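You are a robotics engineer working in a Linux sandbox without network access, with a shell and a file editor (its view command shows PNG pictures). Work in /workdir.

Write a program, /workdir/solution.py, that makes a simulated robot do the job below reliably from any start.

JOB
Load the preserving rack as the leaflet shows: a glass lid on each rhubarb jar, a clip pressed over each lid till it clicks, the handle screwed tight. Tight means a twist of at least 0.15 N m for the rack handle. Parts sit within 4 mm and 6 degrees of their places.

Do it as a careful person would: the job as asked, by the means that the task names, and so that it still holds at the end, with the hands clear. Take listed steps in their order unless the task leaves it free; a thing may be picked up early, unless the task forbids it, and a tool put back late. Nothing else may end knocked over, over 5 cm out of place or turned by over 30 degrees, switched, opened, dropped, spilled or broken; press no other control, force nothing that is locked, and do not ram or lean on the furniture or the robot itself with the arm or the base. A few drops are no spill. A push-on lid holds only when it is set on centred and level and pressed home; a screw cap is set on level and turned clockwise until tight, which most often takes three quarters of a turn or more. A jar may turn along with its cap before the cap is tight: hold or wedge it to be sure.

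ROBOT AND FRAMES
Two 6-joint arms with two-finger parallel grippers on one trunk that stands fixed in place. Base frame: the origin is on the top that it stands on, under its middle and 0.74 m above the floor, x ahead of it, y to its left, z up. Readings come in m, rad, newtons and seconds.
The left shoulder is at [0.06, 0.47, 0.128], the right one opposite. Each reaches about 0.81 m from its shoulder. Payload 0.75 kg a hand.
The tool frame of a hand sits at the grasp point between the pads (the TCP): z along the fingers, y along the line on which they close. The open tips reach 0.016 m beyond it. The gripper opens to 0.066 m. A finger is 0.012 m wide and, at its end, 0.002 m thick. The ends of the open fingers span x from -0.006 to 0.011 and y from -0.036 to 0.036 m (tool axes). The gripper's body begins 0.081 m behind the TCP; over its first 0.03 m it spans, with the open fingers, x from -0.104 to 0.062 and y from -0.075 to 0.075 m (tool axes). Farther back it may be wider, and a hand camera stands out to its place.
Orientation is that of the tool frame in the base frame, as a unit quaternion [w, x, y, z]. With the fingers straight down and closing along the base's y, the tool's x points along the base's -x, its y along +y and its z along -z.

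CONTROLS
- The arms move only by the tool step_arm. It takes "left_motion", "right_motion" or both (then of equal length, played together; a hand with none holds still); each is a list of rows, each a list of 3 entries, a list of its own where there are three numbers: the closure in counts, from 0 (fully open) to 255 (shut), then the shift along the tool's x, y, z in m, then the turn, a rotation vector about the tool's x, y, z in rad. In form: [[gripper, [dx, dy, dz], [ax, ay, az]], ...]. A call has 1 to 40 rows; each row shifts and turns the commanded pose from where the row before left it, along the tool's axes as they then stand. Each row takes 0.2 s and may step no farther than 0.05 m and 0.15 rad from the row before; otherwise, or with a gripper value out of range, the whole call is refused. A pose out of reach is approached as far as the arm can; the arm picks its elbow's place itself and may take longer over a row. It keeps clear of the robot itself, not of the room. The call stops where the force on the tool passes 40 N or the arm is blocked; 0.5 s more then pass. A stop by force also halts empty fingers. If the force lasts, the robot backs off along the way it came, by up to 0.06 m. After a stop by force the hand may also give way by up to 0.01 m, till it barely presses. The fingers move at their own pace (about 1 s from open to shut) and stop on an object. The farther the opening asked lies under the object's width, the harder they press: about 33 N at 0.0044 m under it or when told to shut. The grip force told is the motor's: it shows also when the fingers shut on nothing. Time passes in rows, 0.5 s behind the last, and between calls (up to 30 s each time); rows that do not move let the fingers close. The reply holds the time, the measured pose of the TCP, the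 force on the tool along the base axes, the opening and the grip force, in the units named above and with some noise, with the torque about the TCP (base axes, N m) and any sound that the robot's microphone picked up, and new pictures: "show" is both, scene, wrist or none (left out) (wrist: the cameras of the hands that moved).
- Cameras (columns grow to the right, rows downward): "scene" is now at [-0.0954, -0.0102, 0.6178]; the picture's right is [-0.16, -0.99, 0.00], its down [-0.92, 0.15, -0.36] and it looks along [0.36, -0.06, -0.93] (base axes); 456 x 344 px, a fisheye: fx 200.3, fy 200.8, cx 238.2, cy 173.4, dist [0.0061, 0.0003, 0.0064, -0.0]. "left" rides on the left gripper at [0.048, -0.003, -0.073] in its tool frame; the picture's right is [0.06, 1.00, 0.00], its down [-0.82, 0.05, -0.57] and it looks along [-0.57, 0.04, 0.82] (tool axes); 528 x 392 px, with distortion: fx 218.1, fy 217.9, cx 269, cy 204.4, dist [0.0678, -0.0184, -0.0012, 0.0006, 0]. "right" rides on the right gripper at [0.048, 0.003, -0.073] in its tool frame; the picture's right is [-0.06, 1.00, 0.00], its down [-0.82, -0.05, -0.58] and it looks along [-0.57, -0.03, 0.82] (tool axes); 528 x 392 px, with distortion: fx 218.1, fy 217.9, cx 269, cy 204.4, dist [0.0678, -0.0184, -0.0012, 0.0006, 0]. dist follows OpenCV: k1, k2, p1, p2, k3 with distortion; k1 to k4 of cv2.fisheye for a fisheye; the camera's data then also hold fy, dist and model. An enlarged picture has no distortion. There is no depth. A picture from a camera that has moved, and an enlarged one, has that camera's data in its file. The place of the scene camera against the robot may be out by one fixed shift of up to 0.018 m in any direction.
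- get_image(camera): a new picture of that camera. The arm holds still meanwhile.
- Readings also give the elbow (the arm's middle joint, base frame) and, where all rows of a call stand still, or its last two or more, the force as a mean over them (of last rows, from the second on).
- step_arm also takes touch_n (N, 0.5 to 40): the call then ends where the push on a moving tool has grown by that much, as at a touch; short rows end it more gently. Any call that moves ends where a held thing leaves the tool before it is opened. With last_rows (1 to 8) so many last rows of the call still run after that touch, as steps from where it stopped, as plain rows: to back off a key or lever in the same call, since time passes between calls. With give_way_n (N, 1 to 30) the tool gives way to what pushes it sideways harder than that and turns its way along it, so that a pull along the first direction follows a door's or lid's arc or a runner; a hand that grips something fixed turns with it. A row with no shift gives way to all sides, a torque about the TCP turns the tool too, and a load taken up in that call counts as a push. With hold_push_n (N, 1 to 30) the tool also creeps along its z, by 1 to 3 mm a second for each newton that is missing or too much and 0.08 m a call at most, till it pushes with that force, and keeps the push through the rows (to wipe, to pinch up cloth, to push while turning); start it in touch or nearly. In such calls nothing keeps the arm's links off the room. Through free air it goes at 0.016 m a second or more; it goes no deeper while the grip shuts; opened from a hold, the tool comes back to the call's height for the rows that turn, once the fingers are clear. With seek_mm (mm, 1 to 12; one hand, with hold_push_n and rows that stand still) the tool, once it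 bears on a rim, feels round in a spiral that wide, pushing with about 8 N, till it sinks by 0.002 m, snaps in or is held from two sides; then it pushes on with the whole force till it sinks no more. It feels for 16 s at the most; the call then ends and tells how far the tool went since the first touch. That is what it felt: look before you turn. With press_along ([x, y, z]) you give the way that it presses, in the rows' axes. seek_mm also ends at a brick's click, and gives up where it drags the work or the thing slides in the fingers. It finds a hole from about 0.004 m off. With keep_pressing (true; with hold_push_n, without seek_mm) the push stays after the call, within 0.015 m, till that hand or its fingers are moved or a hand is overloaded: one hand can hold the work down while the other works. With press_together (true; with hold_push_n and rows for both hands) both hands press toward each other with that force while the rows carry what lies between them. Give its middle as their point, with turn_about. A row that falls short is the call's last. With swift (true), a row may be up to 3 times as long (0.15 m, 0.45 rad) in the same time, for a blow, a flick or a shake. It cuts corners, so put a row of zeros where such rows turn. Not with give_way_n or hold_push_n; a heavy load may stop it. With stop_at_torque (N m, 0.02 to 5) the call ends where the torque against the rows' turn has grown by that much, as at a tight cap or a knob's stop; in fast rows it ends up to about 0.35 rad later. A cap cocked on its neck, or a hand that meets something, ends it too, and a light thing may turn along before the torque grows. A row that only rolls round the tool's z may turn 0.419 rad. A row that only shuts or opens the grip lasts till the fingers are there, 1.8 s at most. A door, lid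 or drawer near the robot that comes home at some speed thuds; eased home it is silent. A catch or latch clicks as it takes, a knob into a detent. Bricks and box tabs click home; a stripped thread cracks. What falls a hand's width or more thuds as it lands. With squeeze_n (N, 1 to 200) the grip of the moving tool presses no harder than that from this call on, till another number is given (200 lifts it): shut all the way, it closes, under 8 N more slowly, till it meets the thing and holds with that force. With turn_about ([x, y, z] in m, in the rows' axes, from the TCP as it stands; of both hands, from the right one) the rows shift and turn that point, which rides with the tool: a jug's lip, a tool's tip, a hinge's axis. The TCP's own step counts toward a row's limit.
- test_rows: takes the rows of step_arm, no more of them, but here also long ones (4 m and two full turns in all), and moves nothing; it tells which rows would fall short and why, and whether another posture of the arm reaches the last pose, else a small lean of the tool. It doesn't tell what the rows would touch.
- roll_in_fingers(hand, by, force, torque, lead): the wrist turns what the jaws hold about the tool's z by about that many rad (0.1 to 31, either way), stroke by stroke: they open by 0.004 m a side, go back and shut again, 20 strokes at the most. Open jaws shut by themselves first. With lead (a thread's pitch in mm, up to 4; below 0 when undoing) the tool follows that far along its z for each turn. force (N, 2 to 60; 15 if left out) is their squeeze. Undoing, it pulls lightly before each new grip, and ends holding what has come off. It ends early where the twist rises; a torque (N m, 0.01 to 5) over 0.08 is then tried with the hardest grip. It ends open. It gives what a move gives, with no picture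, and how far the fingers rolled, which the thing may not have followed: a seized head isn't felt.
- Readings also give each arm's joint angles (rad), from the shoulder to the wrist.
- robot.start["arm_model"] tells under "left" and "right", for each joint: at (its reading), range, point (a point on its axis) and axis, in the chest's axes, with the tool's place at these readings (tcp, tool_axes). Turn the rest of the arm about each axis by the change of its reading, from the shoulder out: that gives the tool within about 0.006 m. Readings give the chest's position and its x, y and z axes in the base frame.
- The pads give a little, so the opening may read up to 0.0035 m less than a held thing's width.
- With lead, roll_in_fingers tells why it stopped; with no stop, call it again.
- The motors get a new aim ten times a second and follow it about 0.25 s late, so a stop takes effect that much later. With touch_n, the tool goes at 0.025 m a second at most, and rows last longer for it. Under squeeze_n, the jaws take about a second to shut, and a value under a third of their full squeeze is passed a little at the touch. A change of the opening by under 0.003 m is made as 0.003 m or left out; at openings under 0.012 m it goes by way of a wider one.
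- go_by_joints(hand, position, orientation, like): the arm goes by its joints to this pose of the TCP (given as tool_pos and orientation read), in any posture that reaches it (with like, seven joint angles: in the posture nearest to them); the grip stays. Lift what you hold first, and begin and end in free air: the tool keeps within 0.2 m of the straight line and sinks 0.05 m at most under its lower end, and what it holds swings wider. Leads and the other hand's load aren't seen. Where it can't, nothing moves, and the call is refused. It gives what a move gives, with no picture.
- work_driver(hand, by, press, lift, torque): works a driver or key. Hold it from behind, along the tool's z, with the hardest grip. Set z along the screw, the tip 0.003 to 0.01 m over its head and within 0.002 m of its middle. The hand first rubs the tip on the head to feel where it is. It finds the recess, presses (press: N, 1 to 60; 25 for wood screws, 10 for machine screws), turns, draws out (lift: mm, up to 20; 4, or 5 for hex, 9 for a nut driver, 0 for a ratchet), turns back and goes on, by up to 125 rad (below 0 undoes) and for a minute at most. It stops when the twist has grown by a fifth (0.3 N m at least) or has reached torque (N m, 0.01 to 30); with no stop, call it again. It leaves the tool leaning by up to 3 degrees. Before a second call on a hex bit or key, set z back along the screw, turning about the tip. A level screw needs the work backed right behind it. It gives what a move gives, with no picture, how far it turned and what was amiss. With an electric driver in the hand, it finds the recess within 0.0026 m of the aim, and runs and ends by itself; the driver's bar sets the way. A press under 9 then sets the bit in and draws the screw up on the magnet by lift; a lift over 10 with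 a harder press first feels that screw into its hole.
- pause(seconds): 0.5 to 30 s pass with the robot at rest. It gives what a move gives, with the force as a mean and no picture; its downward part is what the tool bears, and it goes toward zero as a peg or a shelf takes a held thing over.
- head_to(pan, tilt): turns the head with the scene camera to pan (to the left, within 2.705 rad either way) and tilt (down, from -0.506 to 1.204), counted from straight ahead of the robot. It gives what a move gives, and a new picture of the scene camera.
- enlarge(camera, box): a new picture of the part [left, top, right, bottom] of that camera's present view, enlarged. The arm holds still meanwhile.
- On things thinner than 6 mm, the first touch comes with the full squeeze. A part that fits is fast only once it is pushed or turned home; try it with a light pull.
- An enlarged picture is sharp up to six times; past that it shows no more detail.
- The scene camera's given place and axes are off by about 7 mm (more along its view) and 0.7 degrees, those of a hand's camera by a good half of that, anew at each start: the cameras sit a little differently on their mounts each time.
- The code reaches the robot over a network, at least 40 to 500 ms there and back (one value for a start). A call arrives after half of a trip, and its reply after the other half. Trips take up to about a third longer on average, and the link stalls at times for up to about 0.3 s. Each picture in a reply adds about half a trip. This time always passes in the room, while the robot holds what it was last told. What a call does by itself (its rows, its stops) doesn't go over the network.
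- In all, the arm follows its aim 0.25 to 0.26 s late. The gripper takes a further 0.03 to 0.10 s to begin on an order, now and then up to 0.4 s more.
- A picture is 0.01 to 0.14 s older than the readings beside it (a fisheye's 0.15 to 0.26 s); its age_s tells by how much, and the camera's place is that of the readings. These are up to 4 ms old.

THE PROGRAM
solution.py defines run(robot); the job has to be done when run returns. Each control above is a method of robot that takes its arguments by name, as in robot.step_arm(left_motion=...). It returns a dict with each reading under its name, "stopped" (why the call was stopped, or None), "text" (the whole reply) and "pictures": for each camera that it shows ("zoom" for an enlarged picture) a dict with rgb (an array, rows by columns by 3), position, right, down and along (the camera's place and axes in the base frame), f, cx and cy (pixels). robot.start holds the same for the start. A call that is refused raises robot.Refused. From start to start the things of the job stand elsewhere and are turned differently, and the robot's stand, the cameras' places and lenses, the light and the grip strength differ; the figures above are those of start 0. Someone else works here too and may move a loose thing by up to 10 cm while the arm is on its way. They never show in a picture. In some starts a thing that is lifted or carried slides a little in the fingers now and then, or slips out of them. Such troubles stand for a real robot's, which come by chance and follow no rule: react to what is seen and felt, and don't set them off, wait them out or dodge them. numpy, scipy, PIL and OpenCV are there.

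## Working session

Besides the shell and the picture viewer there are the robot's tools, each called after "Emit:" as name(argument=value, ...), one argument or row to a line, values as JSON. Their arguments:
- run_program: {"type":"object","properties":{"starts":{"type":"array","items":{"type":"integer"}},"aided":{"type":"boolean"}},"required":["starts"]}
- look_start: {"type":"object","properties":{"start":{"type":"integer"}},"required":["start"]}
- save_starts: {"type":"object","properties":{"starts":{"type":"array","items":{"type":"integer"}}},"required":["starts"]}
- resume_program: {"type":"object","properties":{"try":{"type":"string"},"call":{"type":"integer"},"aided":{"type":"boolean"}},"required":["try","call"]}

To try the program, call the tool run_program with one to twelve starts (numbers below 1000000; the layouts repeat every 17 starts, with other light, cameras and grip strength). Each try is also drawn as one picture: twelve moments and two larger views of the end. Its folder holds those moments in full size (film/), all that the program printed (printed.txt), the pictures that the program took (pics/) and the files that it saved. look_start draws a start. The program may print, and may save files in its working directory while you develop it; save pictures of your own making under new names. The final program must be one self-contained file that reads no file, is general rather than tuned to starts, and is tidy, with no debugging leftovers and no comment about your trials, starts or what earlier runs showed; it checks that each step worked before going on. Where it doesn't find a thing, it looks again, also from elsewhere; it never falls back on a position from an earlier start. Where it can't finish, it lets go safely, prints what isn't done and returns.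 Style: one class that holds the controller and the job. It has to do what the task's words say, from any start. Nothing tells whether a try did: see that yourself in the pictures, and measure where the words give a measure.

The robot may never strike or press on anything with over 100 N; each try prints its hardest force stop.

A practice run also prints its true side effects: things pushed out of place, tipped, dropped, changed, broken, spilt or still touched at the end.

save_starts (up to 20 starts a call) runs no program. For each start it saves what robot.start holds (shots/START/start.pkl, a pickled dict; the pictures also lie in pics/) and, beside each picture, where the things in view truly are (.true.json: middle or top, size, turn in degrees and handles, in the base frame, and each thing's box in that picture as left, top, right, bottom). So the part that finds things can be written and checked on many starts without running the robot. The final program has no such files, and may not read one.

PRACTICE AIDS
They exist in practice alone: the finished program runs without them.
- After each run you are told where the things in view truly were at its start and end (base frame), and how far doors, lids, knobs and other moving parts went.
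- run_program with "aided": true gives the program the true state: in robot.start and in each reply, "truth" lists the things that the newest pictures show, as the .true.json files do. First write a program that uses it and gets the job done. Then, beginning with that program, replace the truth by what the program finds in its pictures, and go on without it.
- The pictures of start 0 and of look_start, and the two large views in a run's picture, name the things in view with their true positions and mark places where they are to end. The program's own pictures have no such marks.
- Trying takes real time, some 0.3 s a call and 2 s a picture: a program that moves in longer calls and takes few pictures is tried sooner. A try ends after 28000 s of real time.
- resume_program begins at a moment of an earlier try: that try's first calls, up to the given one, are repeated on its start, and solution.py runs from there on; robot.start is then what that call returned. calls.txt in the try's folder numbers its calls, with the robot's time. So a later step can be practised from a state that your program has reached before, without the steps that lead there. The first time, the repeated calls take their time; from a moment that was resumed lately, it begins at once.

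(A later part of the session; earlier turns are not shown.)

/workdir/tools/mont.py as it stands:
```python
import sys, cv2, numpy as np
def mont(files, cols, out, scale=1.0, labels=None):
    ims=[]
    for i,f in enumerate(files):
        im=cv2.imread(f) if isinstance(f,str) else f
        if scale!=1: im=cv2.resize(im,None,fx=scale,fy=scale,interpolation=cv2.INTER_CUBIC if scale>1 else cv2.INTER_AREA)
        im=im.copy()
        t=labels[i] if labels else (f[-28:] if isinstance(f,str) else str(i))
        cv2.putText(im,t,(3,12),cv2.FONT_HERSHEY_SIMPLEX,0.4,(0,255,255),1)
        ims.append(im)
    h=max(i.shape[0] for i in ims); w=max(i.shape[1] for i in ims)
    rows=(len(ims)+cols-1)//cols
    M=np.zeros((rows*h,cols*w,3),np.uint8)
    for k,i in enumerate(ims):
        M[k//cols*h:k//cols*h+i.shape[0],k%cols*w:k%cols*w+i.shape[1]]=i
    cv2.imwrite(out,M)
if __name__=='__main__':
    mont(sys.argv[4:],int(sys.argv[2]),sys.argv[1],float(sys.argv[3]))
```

```bash
cd /workdir; ls -la --time-style=full-iso runs | tail -3; for D in $(ls -d runs/* | tail -2); do cat $D/printed.txt | cut -c1-150; done
```

```text
drwxr-xr-x  4 agent agent 4096 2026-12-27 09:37:17.914782186 +0000 009_start31
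drwxr-xr-x  4 agent agent 4096 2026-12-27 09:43:03.930766647 +0000 010_start28
drwxr-xr-x  4 agent agent 4096 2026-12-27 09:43:05.518766575 +0000 010_start4
1 left cmd [0.3711 0.4166 0.33  ] err mm [ 2.4  0.  -8.3] deg [ 0.2383  1.2817 -0.0942] F [2.0, 0.2, -4.8] q [0.188, -0.192, 0.0, 1.475, -0.03, 1.712,
2 left cmd [0.4  0.1  0.32] err mm [-1.3  4.7  1.4] deg [ 0.1542 -0.4651  0.816 ] F [-6.7, 7.0, -4.4] q [0.829, 0.632, 0.0, 0.281, -0.019, 2.051, 0.04
3 left cmd [0.39 0.1  0.13] err mm [0.5 4.9 3.9] deg [ 0.081  -0.6633  0.715 ] F [0.3, -0.4, 4.3] q [0.84, 0.487, 0.0, 1.19, -0.012, 1.459, 0.014]
pause [0.1 5.  2.8] [-0.2, -0.6, 3.6]
pause [0.  5.  2.3] [-1.3, 1.6, 1.9]
pause [-0.4  5.   1.8] [-2.1, 3.0, 2.3]
pause [-0.5  5.1  1.4] [-2.2, 2.3, 1.7]
rad
1 [-4.   3.2  0.4] [0.72 0.07 0.61] [-12.1   1.1  -2.3] [0.841, 0.492, 0.0, 1.194, -0.012, 1.457, 0.014] 13.1
2 [-2.9  3.4 -0.5] [0.72 0.07 0.61] [-16.4   0.3  -3.6] [0.841, 0.497, 0.0, 1.187, -0.012, 1.461, 0.014] 13.9
3 [-1.8  3.1 -0.2] [0.72 0.07 0.61] [-15.    0.2  -2.3] [0.841, 0.501, 0.0, 1.18, -0.012, 1.464, 0.014] 14.7
4 [-0.9  3.1  0.1] [0.67 0.17 0.61] [-15.8   0.5  -2.3] [0.841, 0.504, 0.0, 1.173, -0.012, 1.468, 0.014] 15.4
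5 [-0.2  3.  -0.9] [0.67 0.17 0.61] [-15.9   0.2  -3.8] [0.841, 0.51, 0.0, 1.169, -0.012, 1.468, 0.014] 16.2
6 [ 1.1  3.  -1.1] [0.67 0.17 0.61] [-15.9   0.7  -3.8] [0.841, 0.515, 0.0, 1.161, -0.012, 1.471, 0.014] 17.0
8 [ 2.6  3.  -0.3] [0.67 0.17 0.61] [-16.   -0.6  -3.7] [0.841, 0.52, 0.0, 1.148, -0.012, 1.478, 0.014] 17.8
10 [ 5.2  3.2 -0.5] [0.67 0.17 0.61] [-15.5  -0.   -3.5] [0.841, 0.531, 0.0, 1.133, -0.012, 1.484, 0.014] 18.6
9 [ 5.4  3.2 -0.5] [0.67 0.17 0.61] [-5.4 -0.4  0.4] [0.841, 0.531, 0.0, 1.131, -0.012, 1.484, 0.014] 19.3
8 [ 4.7  2.9 -1.6] [0.73 0.33 0.61] [6.2 0.2 3.7] [0.841, 0.531, 0.0, 1.134, -0.012, 1.484, 0.014] 20.1
7 [ 3.8  3.  -3.3] [0.69 0.43 0.61] [ 7.5 -0.3  4.1] [0.841, 0.531, 0.0, 1.141, -0.012, 1.48, 0.014] 20.9
6 [ 3.   2.7 -5.1] [0.65 0.79 0.61] [ 8.4 -0.2  2.7] [0.841, 0.531, 0.0, 1.147, -0.012, 1.478, 0.014] 21.7
5 [ 2.8  2.7 -5.3] [0.65 0.79 0.61] [7.4 0.  2.4] [0.841, 0.531, 0.0, 1.148, -0.012, 1.478, 0.014] 22.4
4 [ 1.3  2.7 -8. ] [0.66 1.05 0.61] [10.4  0.   3.5] [0.841, 0.531, 0.0, 1.157, -0.012, 1.475, 0.014] 23.2
3 [ 0.2  2.8 -9.9] [0.63 1.41 0.61] [13.2  0.3  2.6] [0.841, 0.531, 0.0, 1.164, -0.012, 1.471, 0.014] 24.0
2 [ -1.1   2.8 -11.9] [0.69 1.56 0.61] [14.7  0.2  1.6] [0.841, 0.531, 0.0, 1.173, -0.012, 1.47, 0.014] 24.8
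0 [ -2.4   3.  -14.4] [0.65 1.92 0.61] [16.1 -0.6  1.7] [0.841, 0.529, 0.0, 1.182, -0.012, 1.464, 0.014] 25.6
-2 [ -3.8   2.9 -17.4] [0.71 2.07 0.56] [17.8 -0.4  1.1] [0.841, 0.529, 0.0, 1.192, -0.012, 1.459, 0.014] 26.3
-4 [ -6.1   2.9 -17.3] [0.66 2.18 0.56] [18.   0.2  1.4] [0.841, 0.522, 0.0, 1.204, -0.012, 1.456, 0.014] 27.1
-3 [ -6.2   2.9 -17.2] [0.66 2.18 0.56] [17.8  0.2  0.3] [0.841, 0.52, 0.0, 1.204, -0.012, 1.456, 0.014] 27.9
-2 [ -6.2   2.9 -17.1] [0.66 2.18 0.56] [ 8.5 -0.6 -1.6] [0.841, 0.52, 0.0, 1.204, -0.012, 1.456, 0.014] 28.7
-1 [ -6.1   2.9 -16.8] [0.66 2.18 0.56] [ 1.5  0.2 -3.3] [0.841, 0.52, 0.0, 1.204, -0.012, 1.456, 0.014] 29.4
0 [ -4.5   2.8 -14.3] [0.64 1.67 0.56] [-4.9  0.7 -4.8] [0.841, 0.52, 0.0, 1.196, -0.012, 1.457, 0.014] 30.2
tan
1 [ -4.5   2.8 -14. ] [0.64 1.67 0.56] [-2.1 -0.1 -4.5] [0.841, 0.52, 0.0, 1.196, -0.012, 1.457, 0.014] 31.0
2 [ -4.3   3.3 -13.8] [0.74 1.71 0.46] [ 1.8 -1.1 -3. ] [0.841, 0.52, 0.0, 1.196, -0.012, 1.457, 0.012] 31.8
3 [ -4.2   3.8 -13.6] [0.74 1.71 0.46] [-0.5  0.2 -3.1] [0.84, 0.518, 0.0, 1.196, -0.012, 1.457, 0.01] 32.6
4 [ -4.4   5.  -13.4] [0.69 1.56 0.35] [ 3.5 -0.9 -1.1] [0.838, 0.518, 0.0, 1.194, -0.012, 1.457, 0.007] 33.4
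5 [ -4.3   6.1 -13.2] [0.69 1.56 0.35] [ 4.5 -1.3 -1.9] [0.834, 0.518, 0.0, 1.194, -0.012, 1.457, 0.005] 34.1
6 [ -4.3   7.2 -12.9] [0.69 1.56 0.35] [ 3.7  0.5 -1.7] [0.833, 0.518, 0.0, 1.194, -0.012, 1.457, 0.003] 34.9
8 [ -4.3   9.1 -12.7] [0.69 1.56 0.35] [-0.5 -0.5 -2.6] [0.829, 0.518, 0.0, 1.194, -0.012, 1.457, 0.0] 35.7
10 [ -4.   11.3 -12.6] [0.69 1.56 0.46] [-0.7 -0.8 -3.7] [0.824, 0.518, 0.0, 1.194, -0.012, 1.457, -0.005] 36.5
9 [ -3.9  11.3 -12.4] [0.73 1.46 0.46] [-0.8 -0.9 -2.8] [0.824, 0.518, 0.0, 1.194, -0.012, 1.457, -0.005] 37.3
8 [ -3.8  11.3 -12.2] [0.73 1.46 0.46] [ 1.1 -0.  -2.6] [0.824, 0.517, 0.0, 1.194, -0.012, 1.457, -0.005] 38.0
7 [ -3.8  10.6 -11.8] [0.69 1.56 0.35] [-1.3  0.6 -4.1] [0.826, 0.517, 0.0, 1.192, -0.012, 1.457, -0.005] 38.8
6 [ -3.8   9.9 -11.6] [0.69 1.56 0.35] [ 1.   0.4 -2.3] [0.827, 0.517, 0.0, 1.192, -0.012, 1.459, -0.003] 39.6
5 [ -3.9   9.  -11.6] [0.73 1.45 0.35] [-0.1  0.6 -2.8] [0.829, 0.517, 0.0, 1.192, -0.012, 1.459, -0.002] 40.4
4 [ -3.8   8.1 -11.5] [0.73 1.45 0.35] [-0.7  0.6 -2.5] [0.831, 0.517, 0.0, 1.192, -0.012, 1.459, 0.0] 41.1
3 [ -3.4   7.2 -11.4] [0.73 1.45 0.35] [-0.9  1.1 -3.8] [0.833, 0.517, 0.0, 1.192, -0.012, 1.459, 0.002] 41.9
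2 [ -3.5   5.6 -11. ] [0.73 1.45 0.35] [ 3.5  0.6 -1.5] [0.836, 0.517, 0.0, 1.192, -0.012, 1.459, 0.005] 42.7
0 [ -3.6   3.8 -10.9] [0.67 1.3  0.35] [ 5.7  0.5 -0.2] [0.84, 0.517, 0.0, 1.192, -0.012, 1.459, 0.009] 43.5
-2 [ -3.6   2.1 -11. ] [0.67 1.3  0.35] [ 4.7  1.3 -0.1] [0.843, 0.517, 0.0, 1.192, -0.012, 1.459, 0.014] 44.3
-4 [ -3.6   0.  -10.7] [0.67 1.3  0.35] [ 4.5  0.4 -0.6] [0.846, 0.515, 0.0, 1.192, -0.012, 1.459, 0.017] 45.0
-3 [ -3.6   0.  -10.6] [0.67 1.3  0.35] [-1.1  0.1 -1.6] [0.846, 0.515, 0.0, 1.192, -0.012, 1.459, 0.017] 45.8
-2 [ -3.6   0.  -10.5] [0.67 1.3  0.35] [ 0.3  0.2 -1.1] [0.846, 0.515, 0.0, 1.192, -0.012, 1.459, 0.017] 46.6
-1 [ -3.6   0.5 -10.4] [0.67 1.3  0.46] [ 5.6 -0.5  0.3] [0.846, 0.515, 0.0, 1.19, -0.012, 1.459, 0.017] 47.4
0 [ -3.4   1.5 -10.4] [0.67 1.3  0.46] [-0.   0.1 -2.3] [0.845, 0.515, 0.0, 1.19, -0.012, 1.459, 0.016] 48.2
z
1 [ -3.4   1.6 -10.2] [0.67 1.3  0.46] [ 1.6 -1.  -2.3] [0.845, 0.515, 0.0, 1.19, -0.012, 1.459, 0.016] 49.0
2 [ -3.8   1.6 -10. ] [0.63 1.41 0.46] [-2.7 -0.6 -3.4] [0.843, 0.515, 0.0, 1.19, -0.012, 1.461, 0.016] 49.7
3 [ -4.2   1.9 -10. ] [0.73 1.46 0.46] [-4.5 -0.7 -3.9] [0.843, 0.515, 0.0, 1.19, -0.012, 1.464, 0.016] 50.5
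4 [-4.6  1.9 -9.7] [0.69 1.56 0.46] [-2.6 -1.1 -3.9] [0.843, 0.515, 0.0, 1.19, -0.012, 1.468, 0.016] 51.3
5 [-4.8  1.7 -8.3] [0.74 1.71 0.46] [-4.9 -0.6 -5.8] [0.843, 0.515, 0.0, 1.185, -0.012, 1.471, 0.016] 52.1
6 [-4.8  1.7 -8. ] [0.74 1.71 0.46] [-5.1 -0.9 -3.9] [0.843, 0.513, 0.0, 1.185, -0.012, 1.473, 0.016] 52.8
8 [-4.9  2.  -6.4] [0.7  1.82 0.46] [-4.3  0.1 -4.3] [0.843, 0.513, 0.0, 1.18, -0.012, 1.48, 0.016] 53.6
10 [-4.8  1.7 -5.2] [0.7  1.82 0.46] [-4.7 -0.3 -5.5] [0.843, 0.513, 0.0, 1.176, -0.012, 1.484, 0.016] 54.4
9 [-4.7  1.8 -4.9] [0.74 1.71 0.46] [-2.6  0.3 -4.2] [0.843, 0.513, 0.0, 1.176, -0.012, 1.484, 0.016] 55.2
8 [-4.6  1.8 -4.7] [0.74 1.71 0.46] [-0.2 -0.6 -2.1] [0.843, 0.513, 0.0, 1.175, -0.012, 1.484, 0.016] 55.9
7 [-4.7  1.9 -4.5] [0.74 1.71 0.46] [ 2.5 -0.  -0.7] [0.843, 0.513, 0.0, 1.175, -0.012, 1.484, 0.016] 56.7
6 [-4.3  2.  -4.4] [0.69 1.56 0.46] [3.6 0.4 0.1] [0.843, 0.513, 0.0, 1.175, -0.012, 1.482, 0.016] 57.5
5 [-4.   2.  -4.3] [0.63 1.41 0.46] [ 2.6 -0.3 -0.5] [0.843, 0.513, 0.0, 1.175, -0.012, 1.48, 0.016] 58.3
4 [-3.   2.2 -4.5] [0.72 1.2  0.46] [ 9.8 -0.1  2.2] [0.843, 0.513, 0.0, 1.176, -0.012, 1.475, 0.016] 59.1
3 [-3.1  2.1 -4.8] [0.72 1.2  0.46] [10.4 -0.5  2.8] [0.843, 0.511, 0.0, 1.178, -0.012, 1.473, 0.016] 59.8
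2 [-3.2  2.  -6.3] [0.66 1.05 0.46] [10.5 -0.4  2.8] [0.843, 0.511, 0.0, 1.183, -0.012, 1.468, 0.016] 60.6
0 [-2.7  1.9 -6.8] [0.66 1.05 0.46] [ 9.2 -0.8  3.1] [0.843, 0.511, 0.0, 1.185, -0.012, 1.463, 0.016] 61.4
-2 [-3.2  2.2 -9. ] [0.66 1.05 0.46] [10.4 -0.4  3.7] [0.843, 0.511, 0.0, 1.192, -0.012, 1.456, 0.016] 62.2
-4 [ -3.    1.9 -10. ] [0.71 0.94 0.46] [ 8.8 -0.5  1.4] [0.843, 0.511, 0.0, 1.196, -0.012, 1.45, 0.016] 62.9
-3 [ -3.1   2.1 -10.7] [0.71 0.94 0.46] [ 1.7 -0.7 -0.4] [0.843, 0.511, 0.0, 1.199, -0.012, 1.449, 0.016] 63.7
-2 [ -3.4   2.1 -10.7] [0.66 1.05 0.46] [-0.7 -0.6 -1.8] [0.843, 0.511, 0.0, 1.199, -0.012, 1.45, 0.016] 64.5
-1 [ -3.8   2.1 -10.6] [0.77 1.09 0.46] [-0.9 -0.4 -2.3] [0.843, 0.511, 0.0, 1.199, -0.012, 1.452, 0.016] 65.3
0 [ -4.6   2.  -10.7] [0.67 1.3  0.46] [-6.  -0.2 -4.7] [0.843, 0.511, 0.0, 1.197, -0.012, 1.456, 0.014] 66.1
1 left cmd [0.3309 0.3252 0.33  ] err mm [ 3.2 -2.4 -4.2] deg [ 0.4766  1.1674 -0.1884] F [8.9, -5.2, 8.0] q [0.548, -0.199, 0.0, 1.468, -0.087, 1.747
2 left cmd [0.4  0.1  0.32] err mm [0.3 7.2 2.4] deg [-0.099  -0.3497  1.3696] F [-5.9, 8.1, -5.3] q [0.822, 0.623, 0.0, 0.297, -0.016, 2.044, 0.052]
3 left cmd [0.39 0.1  0.13] err mm [0.1 4.  4.5] deg [-0.2796 -0.628   1.2267] F [1.0, -0.9, 4.7] q [0.84, 0.485, 0.0, 1.19, -0.005, 1.456, 0.023]
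pause [-0.5  4.6  2.2] [1.9, -2.0, 3.9]
pause [-0.6  4.6  1.7] [1.7, -1.3, 3.2]
pause [-0.7  4.9  1.2] [0.7, -0.3, 3.7]
pause [-0.8  4.9  0.8] [1.2, -0.2, 3.0]
rad
1 [-4.   2.6  0.4] [ 0.35 -0.22  1.23] [-12.4  -0.9  -2. ] [0.84, 0.487, 0.0, 1.201, -0.005, 1.45, 0.023] 12.4
2 [-3.8  2.6  0.5] [ 0.35 -0.22  1.23] [-14.8   0.   -2.8] [0.84, 0.487, 0.0, 1.201, -0.005, 1.45, 0.023] 13.2
3 [-3.   2.4  0.4] [ 0.24 -0.27  1.08] [-16.8  -0.1  -3.4] [0.84, 0.49, 0.0, 1.194, -0.005, 1.452, 0.021] 14.0
4 [-0.8  2.5  0.4] [ 0.24 -0.27  1.08] [-16.2   0.4  -3.5] [0.84, 0.499, 0.0, 1.183, -0.005, 1.456, 0.021] 14.8
5 [-0.5  2.5  0.3] [ 0.24 -0.27  1.08] [-16.7   0.9  -4.4] [0.84, 0.499, 0.0, 1.182, -0.005, 1.456, 0.021] 15.6
6 [0.6 2.4 0.1] [ 0.24 -0.27  1.08] [-16.5   0.5  -4. ] [0.84, 0.504, 0.0, 1.175, -0.005, 1.459, 0.021] 16.3
8 [2.2 2.3 1.4] [ 0.29 -0.37  1.08] [-16.3   0.3  -3.3] [0.84, 0.51, 0.0, 1.161, -0.005, 1.466, 0.021] 17.1
10 [4.2 2.3 0.6] [ 0.35 -0.22  1.08] [-17.3  -0.3  -4.1] [0.84, 0.518, 0.0, 1.147, -0.005, 1.471, 0.021] 17.9
9 [4.7 2.2 0.4] [ 0.35 -0.22  1.08] [-2.9  0.1  0.7] [0.84, 0.522, 0.0, 1.143, -0.005, 1.473, 0.021] 18.7
8 [ 3.9  2.5 -0.6] [ 0.3  -0.12  1.08] [ 5.5 -0.1  3.9] [0.84, 0.522, 0.0, 1.147, -0.005, 1.473, 0.021] 19.5
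7 [ 3.   2.4 -2. ] [0.42 0.19 0.97] [7.2 0.7 3.9] [0.84, 0.522, 0.0, 1.152, -0.005, 1.471, 0.021] 20.3
6 [ 2.1  2.6 -3.9] [0.43 0.44 0.97] [9.6 0.5 4.4] [0.84, 0.522, 0.0, 1.157, -0.007, 1.47, 0.021] 21.1
5 [ 1.4  2.3 -5.4] [0.38 0.55 0.97] [11.5  0.2  3.3] [0.84, 0.522, 0.0, 1.162, -0.007, 1.468, 0.021] 21.9
4 [ 0.4  2.4 -7.9] [0.4  0.8  0.97] [12.2 -0.1  2.9] [0.84, 0.522, 0.0, 1.171, -0.007, 1.463, 0.021] 22.7
3 [-0.8  2.4 -9.8] [0.41 1.06 0.97] [14.3 -0.7  2.6] [0.84, 0.522, 0.0, 1.178, -0.007, 1.463, 0.021] 23.4
2 [ -2.2   2.3 -12.7] [0.42 1.31 0.97] [15.6 -0.   1.6] [0.84, 0.522, 0.0, 1.187, -0.007, 1.457, 0.021] 24.2
0 [ -3.9   2.3 -15.4] [0.38 1.68 0.97] [17.6 -0.2  2. ] [0.84, 0.522, 0.0, 1.197, -0.007, 1.454, 0.021] 25.1
-2 [ -6.1   2.4 -16.2] [0.39 1.93 0.97] [19.1 -0.2  1.7] [0.84, 0.517, 0.0, 1.206, -0.007, 1.452, 0.021] 25.8
-4 [ -7.3   2.2 -16.1] [0.39 1.93 0.97] [18.2  0.3  1.4] [0.84, 0.511, 0.0, 1.215, -0.007, 1.449, 0.021] 26.6
-3 [ -7.4   2.2 -16. ] [0.39 1.93 0.97] [17.8  0.4  0.4] [0.84, 0.511, 0.0, 1.216, -0.007, 1.449, 0.021] 27.4
-2 [ -7.4   2.2 -15.8] [0.39 1.93 0.97] [ 7.5  0.3 -1.6] [0.84, 0.511, 0.0, 1.216, -0.005, 1.449, 0.021] 28.3
-1 [ -7.5   2.3 -15.5] [0.34 1.78 0.97] [-2.4  0.3 -4.9] [0.84, 0.51, 0.0, 1.216, -0.005, 1.449, 0.021] 29.1
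0 [ -5.9   2.4 -13.3] [0.37 1.42 0.97] [-5.1 -0.1 -5.4] [0.84, 0.51, 0.0, 1.21, -0.005, 1.449, 0.021] 29.9
tan
1 [ -5.7   2.5 -13. ] [0.37 1.42 0.97] [-1.3 -0.3 -3.3] [0.84, 0.51, 0.0, 1.21, -0.005, 1.449, 0.021] 30.7
2 [ -5.5   3.5 -12.4] [0.42 1.32 1.08] [ 2.  -1.2 -2.4] [0.838, 0.51, 0.0, 1.208, -0.005, 1.449, 0.019] 31.6
3 [ -5.4   4.5 -12.3] [0.42 1.31 0.97] [ 0.9 -1.1 -2.4] [0.836, 0.51, 0.0, 1.208, -0.005, 1.449, 0.016] 32.3
4 [ -5.4   5.3 -12.2] [0.31 1.27 0.97] [ 0.1 -0.1 -4.8] [0.834, 0.508, 0.0, 1.208, -0.005, 1.449, 0.014] 33.1
5 [ -5.5   6.  -12.1] [0.31 1.27 0.97] [-1.1 -0.2 -4.5] [0.833, 0.508, 0.0, 1.208, -0.005, 1.449, 0.012] 33.9
6 [ -5.1   7.  -11.6] [0.31 1.27 0.97] [-2.8 -0.1 -4.7] [0.831, 0.508, 0.0, 1.208, -0.005, 1.449, 0.01] 34.7
8 [ -5.2   8.9 -11.4] [0.31 1.27 0.97] [-3.1 -0.7 -4.6] [0.827, 0.508, 0.0, 1.208, -0.005, 1.449, 0.007] 35.5
10 [ -5.3  11.  -11.2] [0.26 1.12 1.08] [-0.4  0.1 -2.4] [0.822, 0.508, 0.0, 1.206, -0.005, 1.449, 0.003] 36.3
9 [ -5.3  11.1 -11. ] [0.26 1.12 1.08] [ 3.5 -0.5 -1.4] [0.822, 0.508, 0.0, 1.206, -0.005, 1.449, 0.003] 37.1
8 [ -5.3  11.1 -10.8] [0.26 1.12 1.08] [-1.9  0.3 -2.5] [0.822, 0.506, 0.0, 1.206, -0.005, 1.449, 0.003] 37.9
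7 [ -5.1  10.4 -10.5] [0.26 1.12 0.97] [-0.6  0.  -2.8] [0.824, 0.506, 0.0, 1.206, -0.005, 1.449, 0.003] 38.6
6 [ -5.    9.9 -10.4] [0.26 1.12 0.97] [-1.   0.8 -3.3] [0.824, 0.506, 0.0, 1.206, -0.005, 1.449, 0.003] 39.4
5 [ -4.9   9.  -10.4] [0.3  1.01 0.97] [4.1 0.4 0.1] [0.826, 0.506, 0.0, 1.204, -0.005, 1.449, 0.005] 40.2
4 [-4.8  8.2 -9.8] [0.3  1.01 0.97] [-3. -0. -4.] [0.827, 0.506, 0.0, 1.204, -0.005, 1.45, 0.007] 41.0
3 [-4.8  7.1 -9.9] [0.3  1.01 0.87] [-0.7  0.5 -2.9] [0.831, 0.506, 0.0, 1.204, -0.005, 1.45, 0.009] 41.8
2 [-4.5  6.5 -9.6] [0.3  1.01 0.87] [-1.   0.1 -3.6] [0.831, 0.506, 0.0, 1.204, -0.005, 1.45, 0.01] 42.6
0 [-4.6  4.6 -9.6] [0.3  1.01 0.87] [-0.2  0.8 -2.5] [0.836, 0.506, 0.0, 1.203, -0.005, 1.45, 0.014] 43.4
-2 [-4.7  2.4 -9.3] [0.35 0.91 0.97] [-0.9  0.3 -2.5] [0.84, 0.506, 0.0, 1.203, -0.005, 1.45, 0.019] 44.2
-4 [-4.2 -0.1 -9.2] [0.35 0.91 0.97] [-6.7  0.6 -4.7] [0.845, 0.506, 0.0, 1.203, -0.005, 1.45, 0.024] 45.0
-3 [-4.2 -0.1 -8.9] [0.35 0.91 0.97] [-0.   0.7 -2.3] [0.845, 0.506, 0.0, 1.201, -0.005, 1.45, 0.024] 45.7
-2 [-4.3  0.1 -8.8] [0.35 0.91 0.97] [ 3.9 -0.8 -0.4] [0.845, 0.506, 0.0, 1.201, -0.005, 1.45, 0.024] 46.5
-1 [-4.3  0.3 -8.8] [0.35 0.91 0.97] [ 2.9 -0.4  0.1] [0.845, 0.506, 0.0, 1.201, -0.005, 1.45, 0.024] 47.3
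0 [-4.3  1.8 -8.5] [0.35 0.91 1.08] [ 2.3 -1.7 -0.6] [0.841, 0.506, 0.0, 1.201, -0.005, 1.45, 0.021] 48.1
z
1 [-4.3  1.9 -8.3] [0.35 0.91 1.08] [-4.7  0.2 -5.1] [0.841, 0.504, 0.0, 1.201, -0.005, 1.45, 0.021] 48.9
2 [-4.8  1.9 -8. ] [0.3  1.01 1.08] [-7.3 -0.2 -5.6] [0.841, 0.504, 0.0, 1.201, -0.005, 1.454, 0.021] 49.7
3 [-5.2  1.9 -7.7] [0.26 1.12 1.08] [-6.2  0.2 -5. ] [0.841, 0.504, 0.0, 1.201, -0.005, 1.457, 0.021] 50.5
4 [-5.1  1.9 -7.4] [0.26 1.12 1.08] [-7.  -1.1 -4.1] [0.84, 0.504, 0.0, 1.199, -0.005, 1.457, 0.021] 51.3
5 [-4.9  2.  -6.3] [0.26 1.12 1.08] [-6.7 -0.3 -5.1] [0.84, 0.504, 0.0, 1.196, -0.005, 1.461, 0.021] 52.1
6 [-5.2  2.  -5.9] [0.36 1.16 1.08] [-6.6 -0.6 -5.5] [0.84, 0.504, 0.0, 1.194, -0.005, 1.466, 0.021] 52.9
8 [-5.6  1.9 -4.6] [0.31 1.27 1.08] [-4.8  0.6 -6.1] [0.84, 0.504, 0.0, 1.19, -0.005, 1.471, 0.021] 53.7
10 [-5.4  2.3 -2.4] [0.31 1.27 1.08] [-5.9 -0.2 -6.2] [0.84, 0.504, 0.0, 1.183, -0.005, 1.478, 0.021] 54.5
9 [-5.3  2.3 -2. ] [0.21 1.22 1.08] [-3.7 -0.1 -4. ] [0.84, 0.503, 0.0, 1.182, -0.005, 1.478, 0.021] 55.3
8 [-4.6  2.  -1. ] [0.26 1.12 1.08] [-8.4  0.1 -4.9] [0.84, 0.503, 0.0, 1.18, -0.005, 1.478, 0.021] 56.0
7 [-4.5  2.  -0.8] [0.26 1.12 1.08] [ 0.3  0.8 -0.2] [0.84, 0.503, 0.0, 1.18, -0.005, 1.478, 0.021] 56.8
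6 [-4.4  2.  -0.8] [0.3  1.01 1.08] [2.5 0.3 1. ] [0.84, 0.503, 0.0, 1.18, -0.005, 1.478, 0.021] 57.6
5 [-4.3  2.3 -2.2] [0.35 0.91 1.08] [11.9 -0.9  3. ] [0.84, 0.503, 0.0, 1.183, -0.005, 1.471, 0.021] 58.4
4 [-3.9  2.2 -2.4] [0.29 0.76 1.08] [11.6 -0.3  3.4] [0.84, 0.503, 0.0, 1.183, -0.005, 1.47, 0.021] 59.2
3 [-3.3  2.2 -2.4] [0.23 0.61 1.08] [ 9.  -0.2  3.2] [0.84, 0.503, 0.0, 1.185, -0.005, 1.466, 0.021] 60.0
2 [-3.4  2.3 -3.2] [0.23 0.61 1.08] [ 9.7 -0.9  3.3] [0.84, 0.503, 0.0, 1.189, -0.005, 1.463, 0.021] 60.7
0 [-3.5  2.2 -5.1] [0.23 0.61 1.08] [10.7  0.2  3.1] [0.84, 0.503, 0.0, 1.194, -0.005, 1.456, 0.021] 61.5
-2 [-3.7  2.  -6.6] [0.23 0.61 1.08] [10.1 -0.2  3.3] [0.84, 0.503, 0.0, 1.199, -0.005, 1.452, 0.021] 62.3
-4 [-4.2  2.3 -9.4] [0.23 0.61 1.08] [ 8.7 -0.5  4.2] [0.84, 0.503, 0.0, 1.208, -0.005, 1.443, 0.021] 63.1
-3 [-4.2  2.3 -9.4] [0.23 0.61 1.08] [-3.9 -0.3 -2.6] [0.84, 0.503, 0.0, 1.208, -0.005, 1.442, 0.021] 63.9
-2 [-4.2  2.4 -9.3] [0.23 0.61 1.08] [-3.2  0.5 -2.5] [0.84, 0.503, 0.0, 1.208, -0.005, 1.442, 0.021] 64.7
-1 [-4.3  2.4 -9.2] [0.23 0.61 1.08] [-6.6  0.3 -4.2] [0.84, 0.503, 0.0, 1.208, -0.005, 1.443, 0.021] 65.5
0 [-4.8  2.4 -9. ] [0.29 0.76 1.08] [-8.1  0.1 -4.2] [0.84, 0.503, 0.0, 1.208, -0.005, 1.447, 0.021] 66.3
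```

```bash
cd /workdir; ls; ls dev tools runs shots; cat dev/base.py; cat tools/kin.py tools/cam.py
```

```text
dev
pics
runs
shots
solution.py
start0
tools
view
dev:
base.py
e1.py
e2.py
e3.py
e4.py
e5.py

runs:
004_start28
005_start28
006_start28
007_start31
008_start31
009_start31
010_start28
010_start4

shots:
0
10
12
15
16
17
19
20
21
22
24
25
27
28
29
3
30
31
32
4
5
9

tools:
cam.py
fit.py
kin.py
mont.py
import numpy as np, cv2, pickle, math
from scipy.spatial.transform import Rotation as Rot
np.set_printoptions(precision=4, suppress=True, linewidth=200)
def q2R(q): return Rot.from_quat([q[1],q[2],q[3],q[0]]).as_matrix()
def R2q(R):
    q=Rot.from_matrix(R).as_quat(); return [float(q[3]),float(q[0]),float(q[1]),float(q[2])]
def rv(v): return Rot.from_rotvec(v).as_matrix()
def vr(R): return Rot.from_matrix(R).as_rotvec()
def toolR(az,tilt,roll=0.0):
    az,tilt,roll=np.radians([az,tilt,roll])
    z=np.array([np.sin(tilt)*np.cos(az),np.sin(tilt)*np.sin(az),-np.cos(tilt)])
    y=np.array([-np.sin(az),np.cos(az),0.0])
    return np.column_stack([np.cross(y,z),y,z])@rv([0,0,roll])
class X:
    def __init__(s,robot):
        s.r=robot; s.last=robot.start; s.log=[]
        s.cmd={h:s.pose(h) for h in('left','right')}; s.grip={'left':0,'right':0}
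        s.truth=robot.start.get('truth')
    def pose(s,h): return np.array(s.last[h+'_tool_pos']),q2R(s.last[h+'_orientation'])
    def call(s,name,**k):
        r=getattr(s.r,name)(**k)
        if 'left_tool_pos' in r: s.last=r
        if r.get('truth'): s.truth=r['truth']
        s.log.append((name,k,{a:b for a,b in r.items() if a!='pictures'},{c:{a:b for a,b in p.items() if a!='rgb'} for c,p in r.get('pictures',{}).items()}))
        return r
    def save(s): pickle.dump(s.log,open('log.pkl','wb'))
    def things(s,n): return [t for t in s.truth if t['name']==n]
    def rows(s,h,p,R,step=0.03,turn=0.1):
        p0,R0=s.cmd[h]; d=np.array(p)-p0; w=vr(R0.T@R)
        n=max(1,int(np.ceil(max(np.linalg.norm(d)/step,np.linalg.norm(w)/turn))))
        return [[s.grip[h],((R0@rv(w*i/n)).T@d/n).tolist(),(w/n).tolist()] for i in range(n)]
    def move(s,h,p,R=None,step=0.03,turn=0.1,still=0,**k):
        if R is None: R=s.cmd[h][1]
        rows=s.rows(h,p,R,step,turn)+[[s.grip[h],[0,0,0],[0,0,0]]]*still
        for i in range(0,len(rows),40):
            r=s.call('step_arm',**{h+'_motion':rows[i:i+40]},**k)
            if r['stopped']: print('STOPPED',r['stopped']); break
        s.cmd[h]=(np.array(p,float),R)
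        pm,Rm=s.pose(h)
        print(len(s.log),h,'cmd',np.array(p),'err mm',(pm-p)*1e3,'deg',np.degrees(vr(Rm@R.T)),'F',r[h+'_ft_force'],'q',r[h+'_joint angles'])
        return r
    def proj(s,pic,P):
        d=np.array(P,float)-pic['position']
        v=np.array([d@pic['right'],d@pic['down'],d@pic['along']])
        if pic.get('model')=='fisheye':
            r=np.hypot(v[0],v[1]); th=np.arctan2(r,v[2]); k=pic['dist']
            td=th*(1+k[0]*th**2+k[1]*th**4+k[2]*th**6+k[3]*th**8); xy=v[:2]/r*td
        else:
            xy=v[:2]/v[2]
            if 'dist' in pic:
                k=pic['dist']; r2=xy@xy; xy=xy*(1+k[0]*r2+k[1]*r2*r2)
        return np.array([pic['cx']+pic['f']*xy[0],pic['cy']+pic.get('fy',pic['f'])*xy[1]])
    def zoom(s,cam,pic,P,half):
        u=s.proj(pic,P); H,W=pic['rgb'].shape[:2]
        u=np.clip(u,half,[W-half,H-half])
        return s.call('enlarge',camera=cam,box=[int(u[0]-half),int(u[1]-half),int(u[0]+half),int(u[1]+half)])['pictures']['zoom']
import numpy as np, pickle, json, glob
from scipy.spatial.transform import Rotation as Rot
np.set_printoptions(precision=4, suppress=True, linewidth=200)
def rv(v): return Rot.from_rotvec(v).as_matrix()
def fk(m,q):
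    R=np.eye(3); t=np.zeros(3); pts=[]
    for i in range(7):
        p=np.array(m['point'][i]); a=np.array(m['axis'][i])
        pts.append(R@p+t)
        Ri=rv(a*(q[i]-m['at'][i]))
        t=t+R@(p-Ri@p); R=R@Ri
    return np.array(pts)+[0,0,0.128], R@np.array(m['tcp'])+t+[0,0,0.128], R@np.array(m['tool_axes']).T
def truth(s):
    T={}
    for c in ['scene','left','right']:
        for t in json.load(open(f'shots/{s}/pics/000_{c}.true.json'))['things']:
            T[(t['name'],tuple(t['centre']))]=t
    return list(T.values())
starts=sorted(int(x.split('/')[1]) for x in glob.glob('shots/*'))
if __name__=='__main__':
    d=pickle.load(open('shots/0/start.pkl','rb'))
    for h in('left','right'):
        m=d['arm_model'][h]
        print(fk(m,np.zeros(7)))
    from scipy.optimize import least_squares
    import cv2
import numpy as np, json, cv2
def load(f):
    f=f.replace('.png','').replace('.json','')
    p=json.load(open(f+'.json'))
    for k in('position','right','down','along','dist'):
        if k in p: p[k]=np.array(p[k],float)
    p['rgb']=cv2.imread(f+'.png')[:,:,::-1].copy()
    return p
def proj(pic,P):
    P=np.atleast_2d(np.array(P,float))
    v=(P-pic['position'])@np.array([pic['right'],pic['down'],pic['along']]).T
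    if pic.get('model')=='fisheye':
        r=np.hypot(v[:,0],v[:,1]); th=np.arctan2(r,v[:,2]); k=pic['dist']
        td=th*(1+k[0]*th**2+k[1]*th**4+k[2]*th**6+k[3]*th**8); xy=v[:,:2]*(td/r)[:,None]
    else:
        xy=v[:,:2]/v[:,2:]
        if 'dist' in pic:
            k=pic['dist']; x,y=xy.T; r2=x*x+y*y; s=1+k[0]*r2+k[1]*r2*r2
            xy=np.c_[x*s+2*k[2]*x*y+k[3]*(r2+2*x*x),y*s+k[2]*(r2+2*y*y)+2*k[3]*x*y]
    return xy*[pic['f'],pic.get('fy',pic['f'])]+[pic['cx'],pic['cy']]
def ortho(pic,c,z,half,res=0.0002,yaw=0):
    n=int(2*half/res); g=(np.arange(n)-n/2)*res; X,Y=np.meshgrid(g,-g); a=np.radians(yaw)
    P=np.c_[c[0]+X.ravel()*np.cos(a)-Y.ravel()*np.sin(a),c[1]+X.ravel()*np.sin(a)+Y.ravel()*np.cos(a),np.full(n*n,z)]
    u=proj(pic,P).astype(np.float32).reshape(n,n,2)
    return cv2.remap(pic['rgb'],u[...,0],u[...,1],cv2.INTER_CUBIC)
```

View /workdir/start0/pics/000_scene.png

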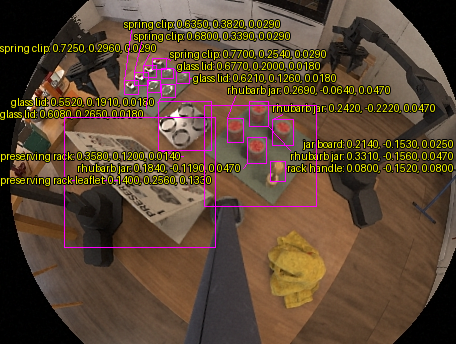

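```bash
cd /workdir; ls runs/006_start28/pics runs/009_start31/pics | grep -v json; ls view; cat tools/fit.py; cat dev/e4.py
```

```text
runs/006_start28/pics:
000_left.png
000_right.png
000_scene.png
005_zoom.png
006_zoom.png
007_zoom.png
008_zoom.png
009_zoom.png
013_right.png
014_zoom.png
015_zoom.png
016_zoom.png
019_right.png
020_zoom.png
021_zoom.png
025_left.png
026_zoom.png
027_zoom.png
028_zoom.png
029_zoom.png
033_left.png
034_zoom.png
035_zoom.png
036_zoom.png
037_zoom.png

runs/009_start31/pics:
000_left.png
000_right.png
000_scene.png
005_left.png
006_zoom.png
008_left.png
009_zoom.png
011_left.png
012_zoom.png
015_left.png
016_zoom.png
018_left.png
019_zoom.png
022_left.png
023_zoom.png
025_left.png
026_zoom.png
028_left.png
029_zoom.png
033_left.png
034_zoom.png
037_left.png
039_left.png
042_left.png
043_scene.png
048_scene.png
a.png
b.png
c.png
import numpy as np, cv2
from scipy.spatial.transform import Rotation as Rot
from cam import *
np.set_printoptions(precision=2, suppress=True, linewidth=200)
def rv(v): return Rot.from_rotvec(v).as_matrix()
def vr(R): return Rot.from_matrix(R).as_rotvec()
def circle(c,r,n=48):
    a=np.arange(n)*2*np.pi/n
    return np.array(c)+r*np.c_[np.cos(a),np.sin(a),0*a], np.c_[-np.sin(a),np.cos(a),0*a]
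def line(a,b,n):
    a=np.array(a,float); b=np.array(b,float); t=(np.arange(n)+.5)/n
    return a+t[:,None]*(b-a), np.tile((b-a)/np.linalg.norm(b-a),(n,1))
def cat(L): return np.vstack([l[0] for l in L]),np.vstack([l[1] for l in L])
def track(pics,model,x0,sig,chans,sched=(16,8,4,2,1.5,1),verbose=False):
    """model(x)-> list per pic of (P,T,pol)"""
    x=np.array(x0,float); sig=np.array(sig,float)
    for s in sched:
      for it in range(2):
        A=[];B=[];W=[]
        M=model(x); Ms=[model(x+np.eye(len(x))[j]*sig[j]*1e-3) for j in range(len(x))]
        for k,pic in enumerate(pics):
            P,T,pol=M[k]
            u=proj(pic,P); t=proj(pic,P+T*1e-4)-u; t/=np.linalg.norm(t,axis=1)[:,None]+1e-12; n=np.c_[t[:,1],-t[:,0]]
            J=np.stack([((proj(pic,Ms[j][k][0])-u)*n).sum(1)/1e-3 for j in range(len(x))],1)
            L=int(2.5*s+2); o=np.arange(-L-1,L+2)
            img=cv2.GaussianBlur(chans[k],(0,0),0.7)
            prof=0
            for dt in(-2,0,2):
                q=(u[:,None]+o[None,:,None]*n[:,None]+dt*t[:,None]).astype(np.float32)
                prof=prof+cv2.remap(img,q[...,0],q[...,1],cv2.INTER_LINEAR,borderMode=cv2.BORDER_REPLICATE)/3
            if prof.ndim==2: prof=prof[...,None]
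            g=(prof[:,2:]-prof[:,:-2])/2
            g=np.where(pol[:,None]==0,np.linalg.norm(g,axis=2),g[...,0]*pol[:,None])
            o=o[1:-1]
            pk=np.zeros_like(g,bool); pk[:,1:-1]=(g[:,1:-1]>g[:,:-2])&(g[:,1:-1]>=g[:,2:])&(g[:,1:-1]>0)
            sc=np.where(pk,g/(np.abs(g)+0.03),0)**2*np.exp(-0.5*(o/s)**2)
            i=np.clip(sc.argmax(1),1,len(o)-2); r=np.arange(len(u))
            a,b,c=g[r,i-1],g[r,i],g[r,i+1]; d=o[i]+np.clip(0.5*(a-c)/(a-2*b+c-1e-9),-.5,.5)
            H,Wd=img.shape[:2]; ok=(u[:,0]>3)&(u[:,0]<Wd-4)&(u[:,1]>3)&(u[:,1]<H-4)
            A.append(J);B.append(d);W.append(sc[r,i]*ok)
        A=np.vstack(A);B=np.concatenate(B);W=np.concatenate(W)
        w=W/s**2
        Hs=A.T@(A*w[:,None])+np.eye(len(x)); dx=np.linalg.solve(Hs,A.T@(w*B)-(x-x0)/sig)
        x=x+dx*sig
    return x,W.mean(),np.sqrt(np.diag(np.linalg.inv(Hs)))*sig
def draw(pic,P,scale=2,col=(0,255,0),im=None):
    if im is None: im=cv2.resize(pic['rgb'][:,:,::-1],None,fx=scale,fy=scale,interpolation=cv2.INTER_CUBIC)
    for q in proj(pic,P):
        if np.abs(q).max()<5000: cv2.circle(im,tuple(int(z) for z in (q+.5)*scale),1,col,-1)
    return im
def logim(pic): return np.log(pic['rgb'].astype(np.float32)+12)
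def run(robot):
    x=X(robot)
    L=x.things('preserving rack leaflet')[0]; rack=np.array(x.things('preserving rack')[0]['centre'])
    x.move('left',x.cmd['left'][0]*[1,1,0]+[0,0,0.33],toolR(0,10))
    x.move('left',[rack[0]+0.02,rack[1],0.32],toolR(-45,10))
    for p,R in [([0,0,0.18],toolR(-50,0)),([0,0,0.13],toolR(-50,0)),([0.03,-0.03,0.10],toolR(-50,0)),([0.03,-0.03,0.10],toolR(-10,0)),([0.03,-0.03,0.10],toolR(40,0)),([0.03,-0.03,0.10],toolR(-90,0)),([0.03,-0.03,0.12],toolR(-50,20)),([0.0,0.0,0.12],toolR(-50,0))]:
        x.move('left',rack*[1,1,0]+p,R,still=2)
        pic=x.call('get_image',camera='left')['pictures']['left']
        x.zoom('left',pic,rack,120)
    x.move('left',[rack[0]+0.02,rack[1],0.32],toolR(-45,10))
    a=np.radians(L['yaw']); u=np.array([np.cos(a),np.sin(a),0]); v=np.array([-np.sin(a),np.cos(a),0]); top=np.array(L['centre'])*[1,1,0]+v*0.043+[0,0,0.265]
    lean=np.radians(28); z=-v*np.sin(lean)-np.array([0,0,np.cos(lean)]); xx=-u; R=np.column_stack([xx,np.cross(z,xx),z])
    x.move('left',top-z*0.06,R,still=2)
    pic=x.call('get_image',camera='left')['pictures']['left']
    x.call('enlarge',camera='scene',box=[60,90,210,240])
    x.move('left',top+z*0.015,R,step=0.01,still=2)
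    pic=x.call('get_image',camera='left')['pictures']['left']
    x.grip['left']=255
    r=x.move('left',top+z*0.015,R,still=6); print(r['left_opening'],r['left_finger_force'])
    pic=x.call('get_image',camera='left')['pictures']['left']
    print([t for t in x.truth if 'leaf' in t['name']])
    r=x.move('left',top+z*0.015+[0,0,0.04],R,step=0.005,still=4)
    pic=x.call('get_image',camera='left')['pictures']['left']
    x.call('get_image',camera='scene')
    print([t for t in x.truth if 'leaf' in t['name']])
    r=x.move('left',top+z*0.015,R,step=0.005,still=2)
    x.grip['left']=0
    r=x.move('left',top+z*0.015,R,still=6)
    x.move('left',top-z*0.06,R,still=2)
    x.call('get_image',camera='scene')
    print([t for t in x.truth if 'leaf' in t['name']])
    x.save()
```

```bash
cd /workdir; P=runs/006_start28/pics; python3 tools/mont.py view/a.png 3 1 $P/005_zoom.png $P/006_zoom.png $P/007_zoom.png $P/014_zoom.png $P/020_zoom.png $P/021_zoom.png $P/027_zoom.png $P/035_zoom.png $P/036_zoom.png
```

```text
(no output)
```

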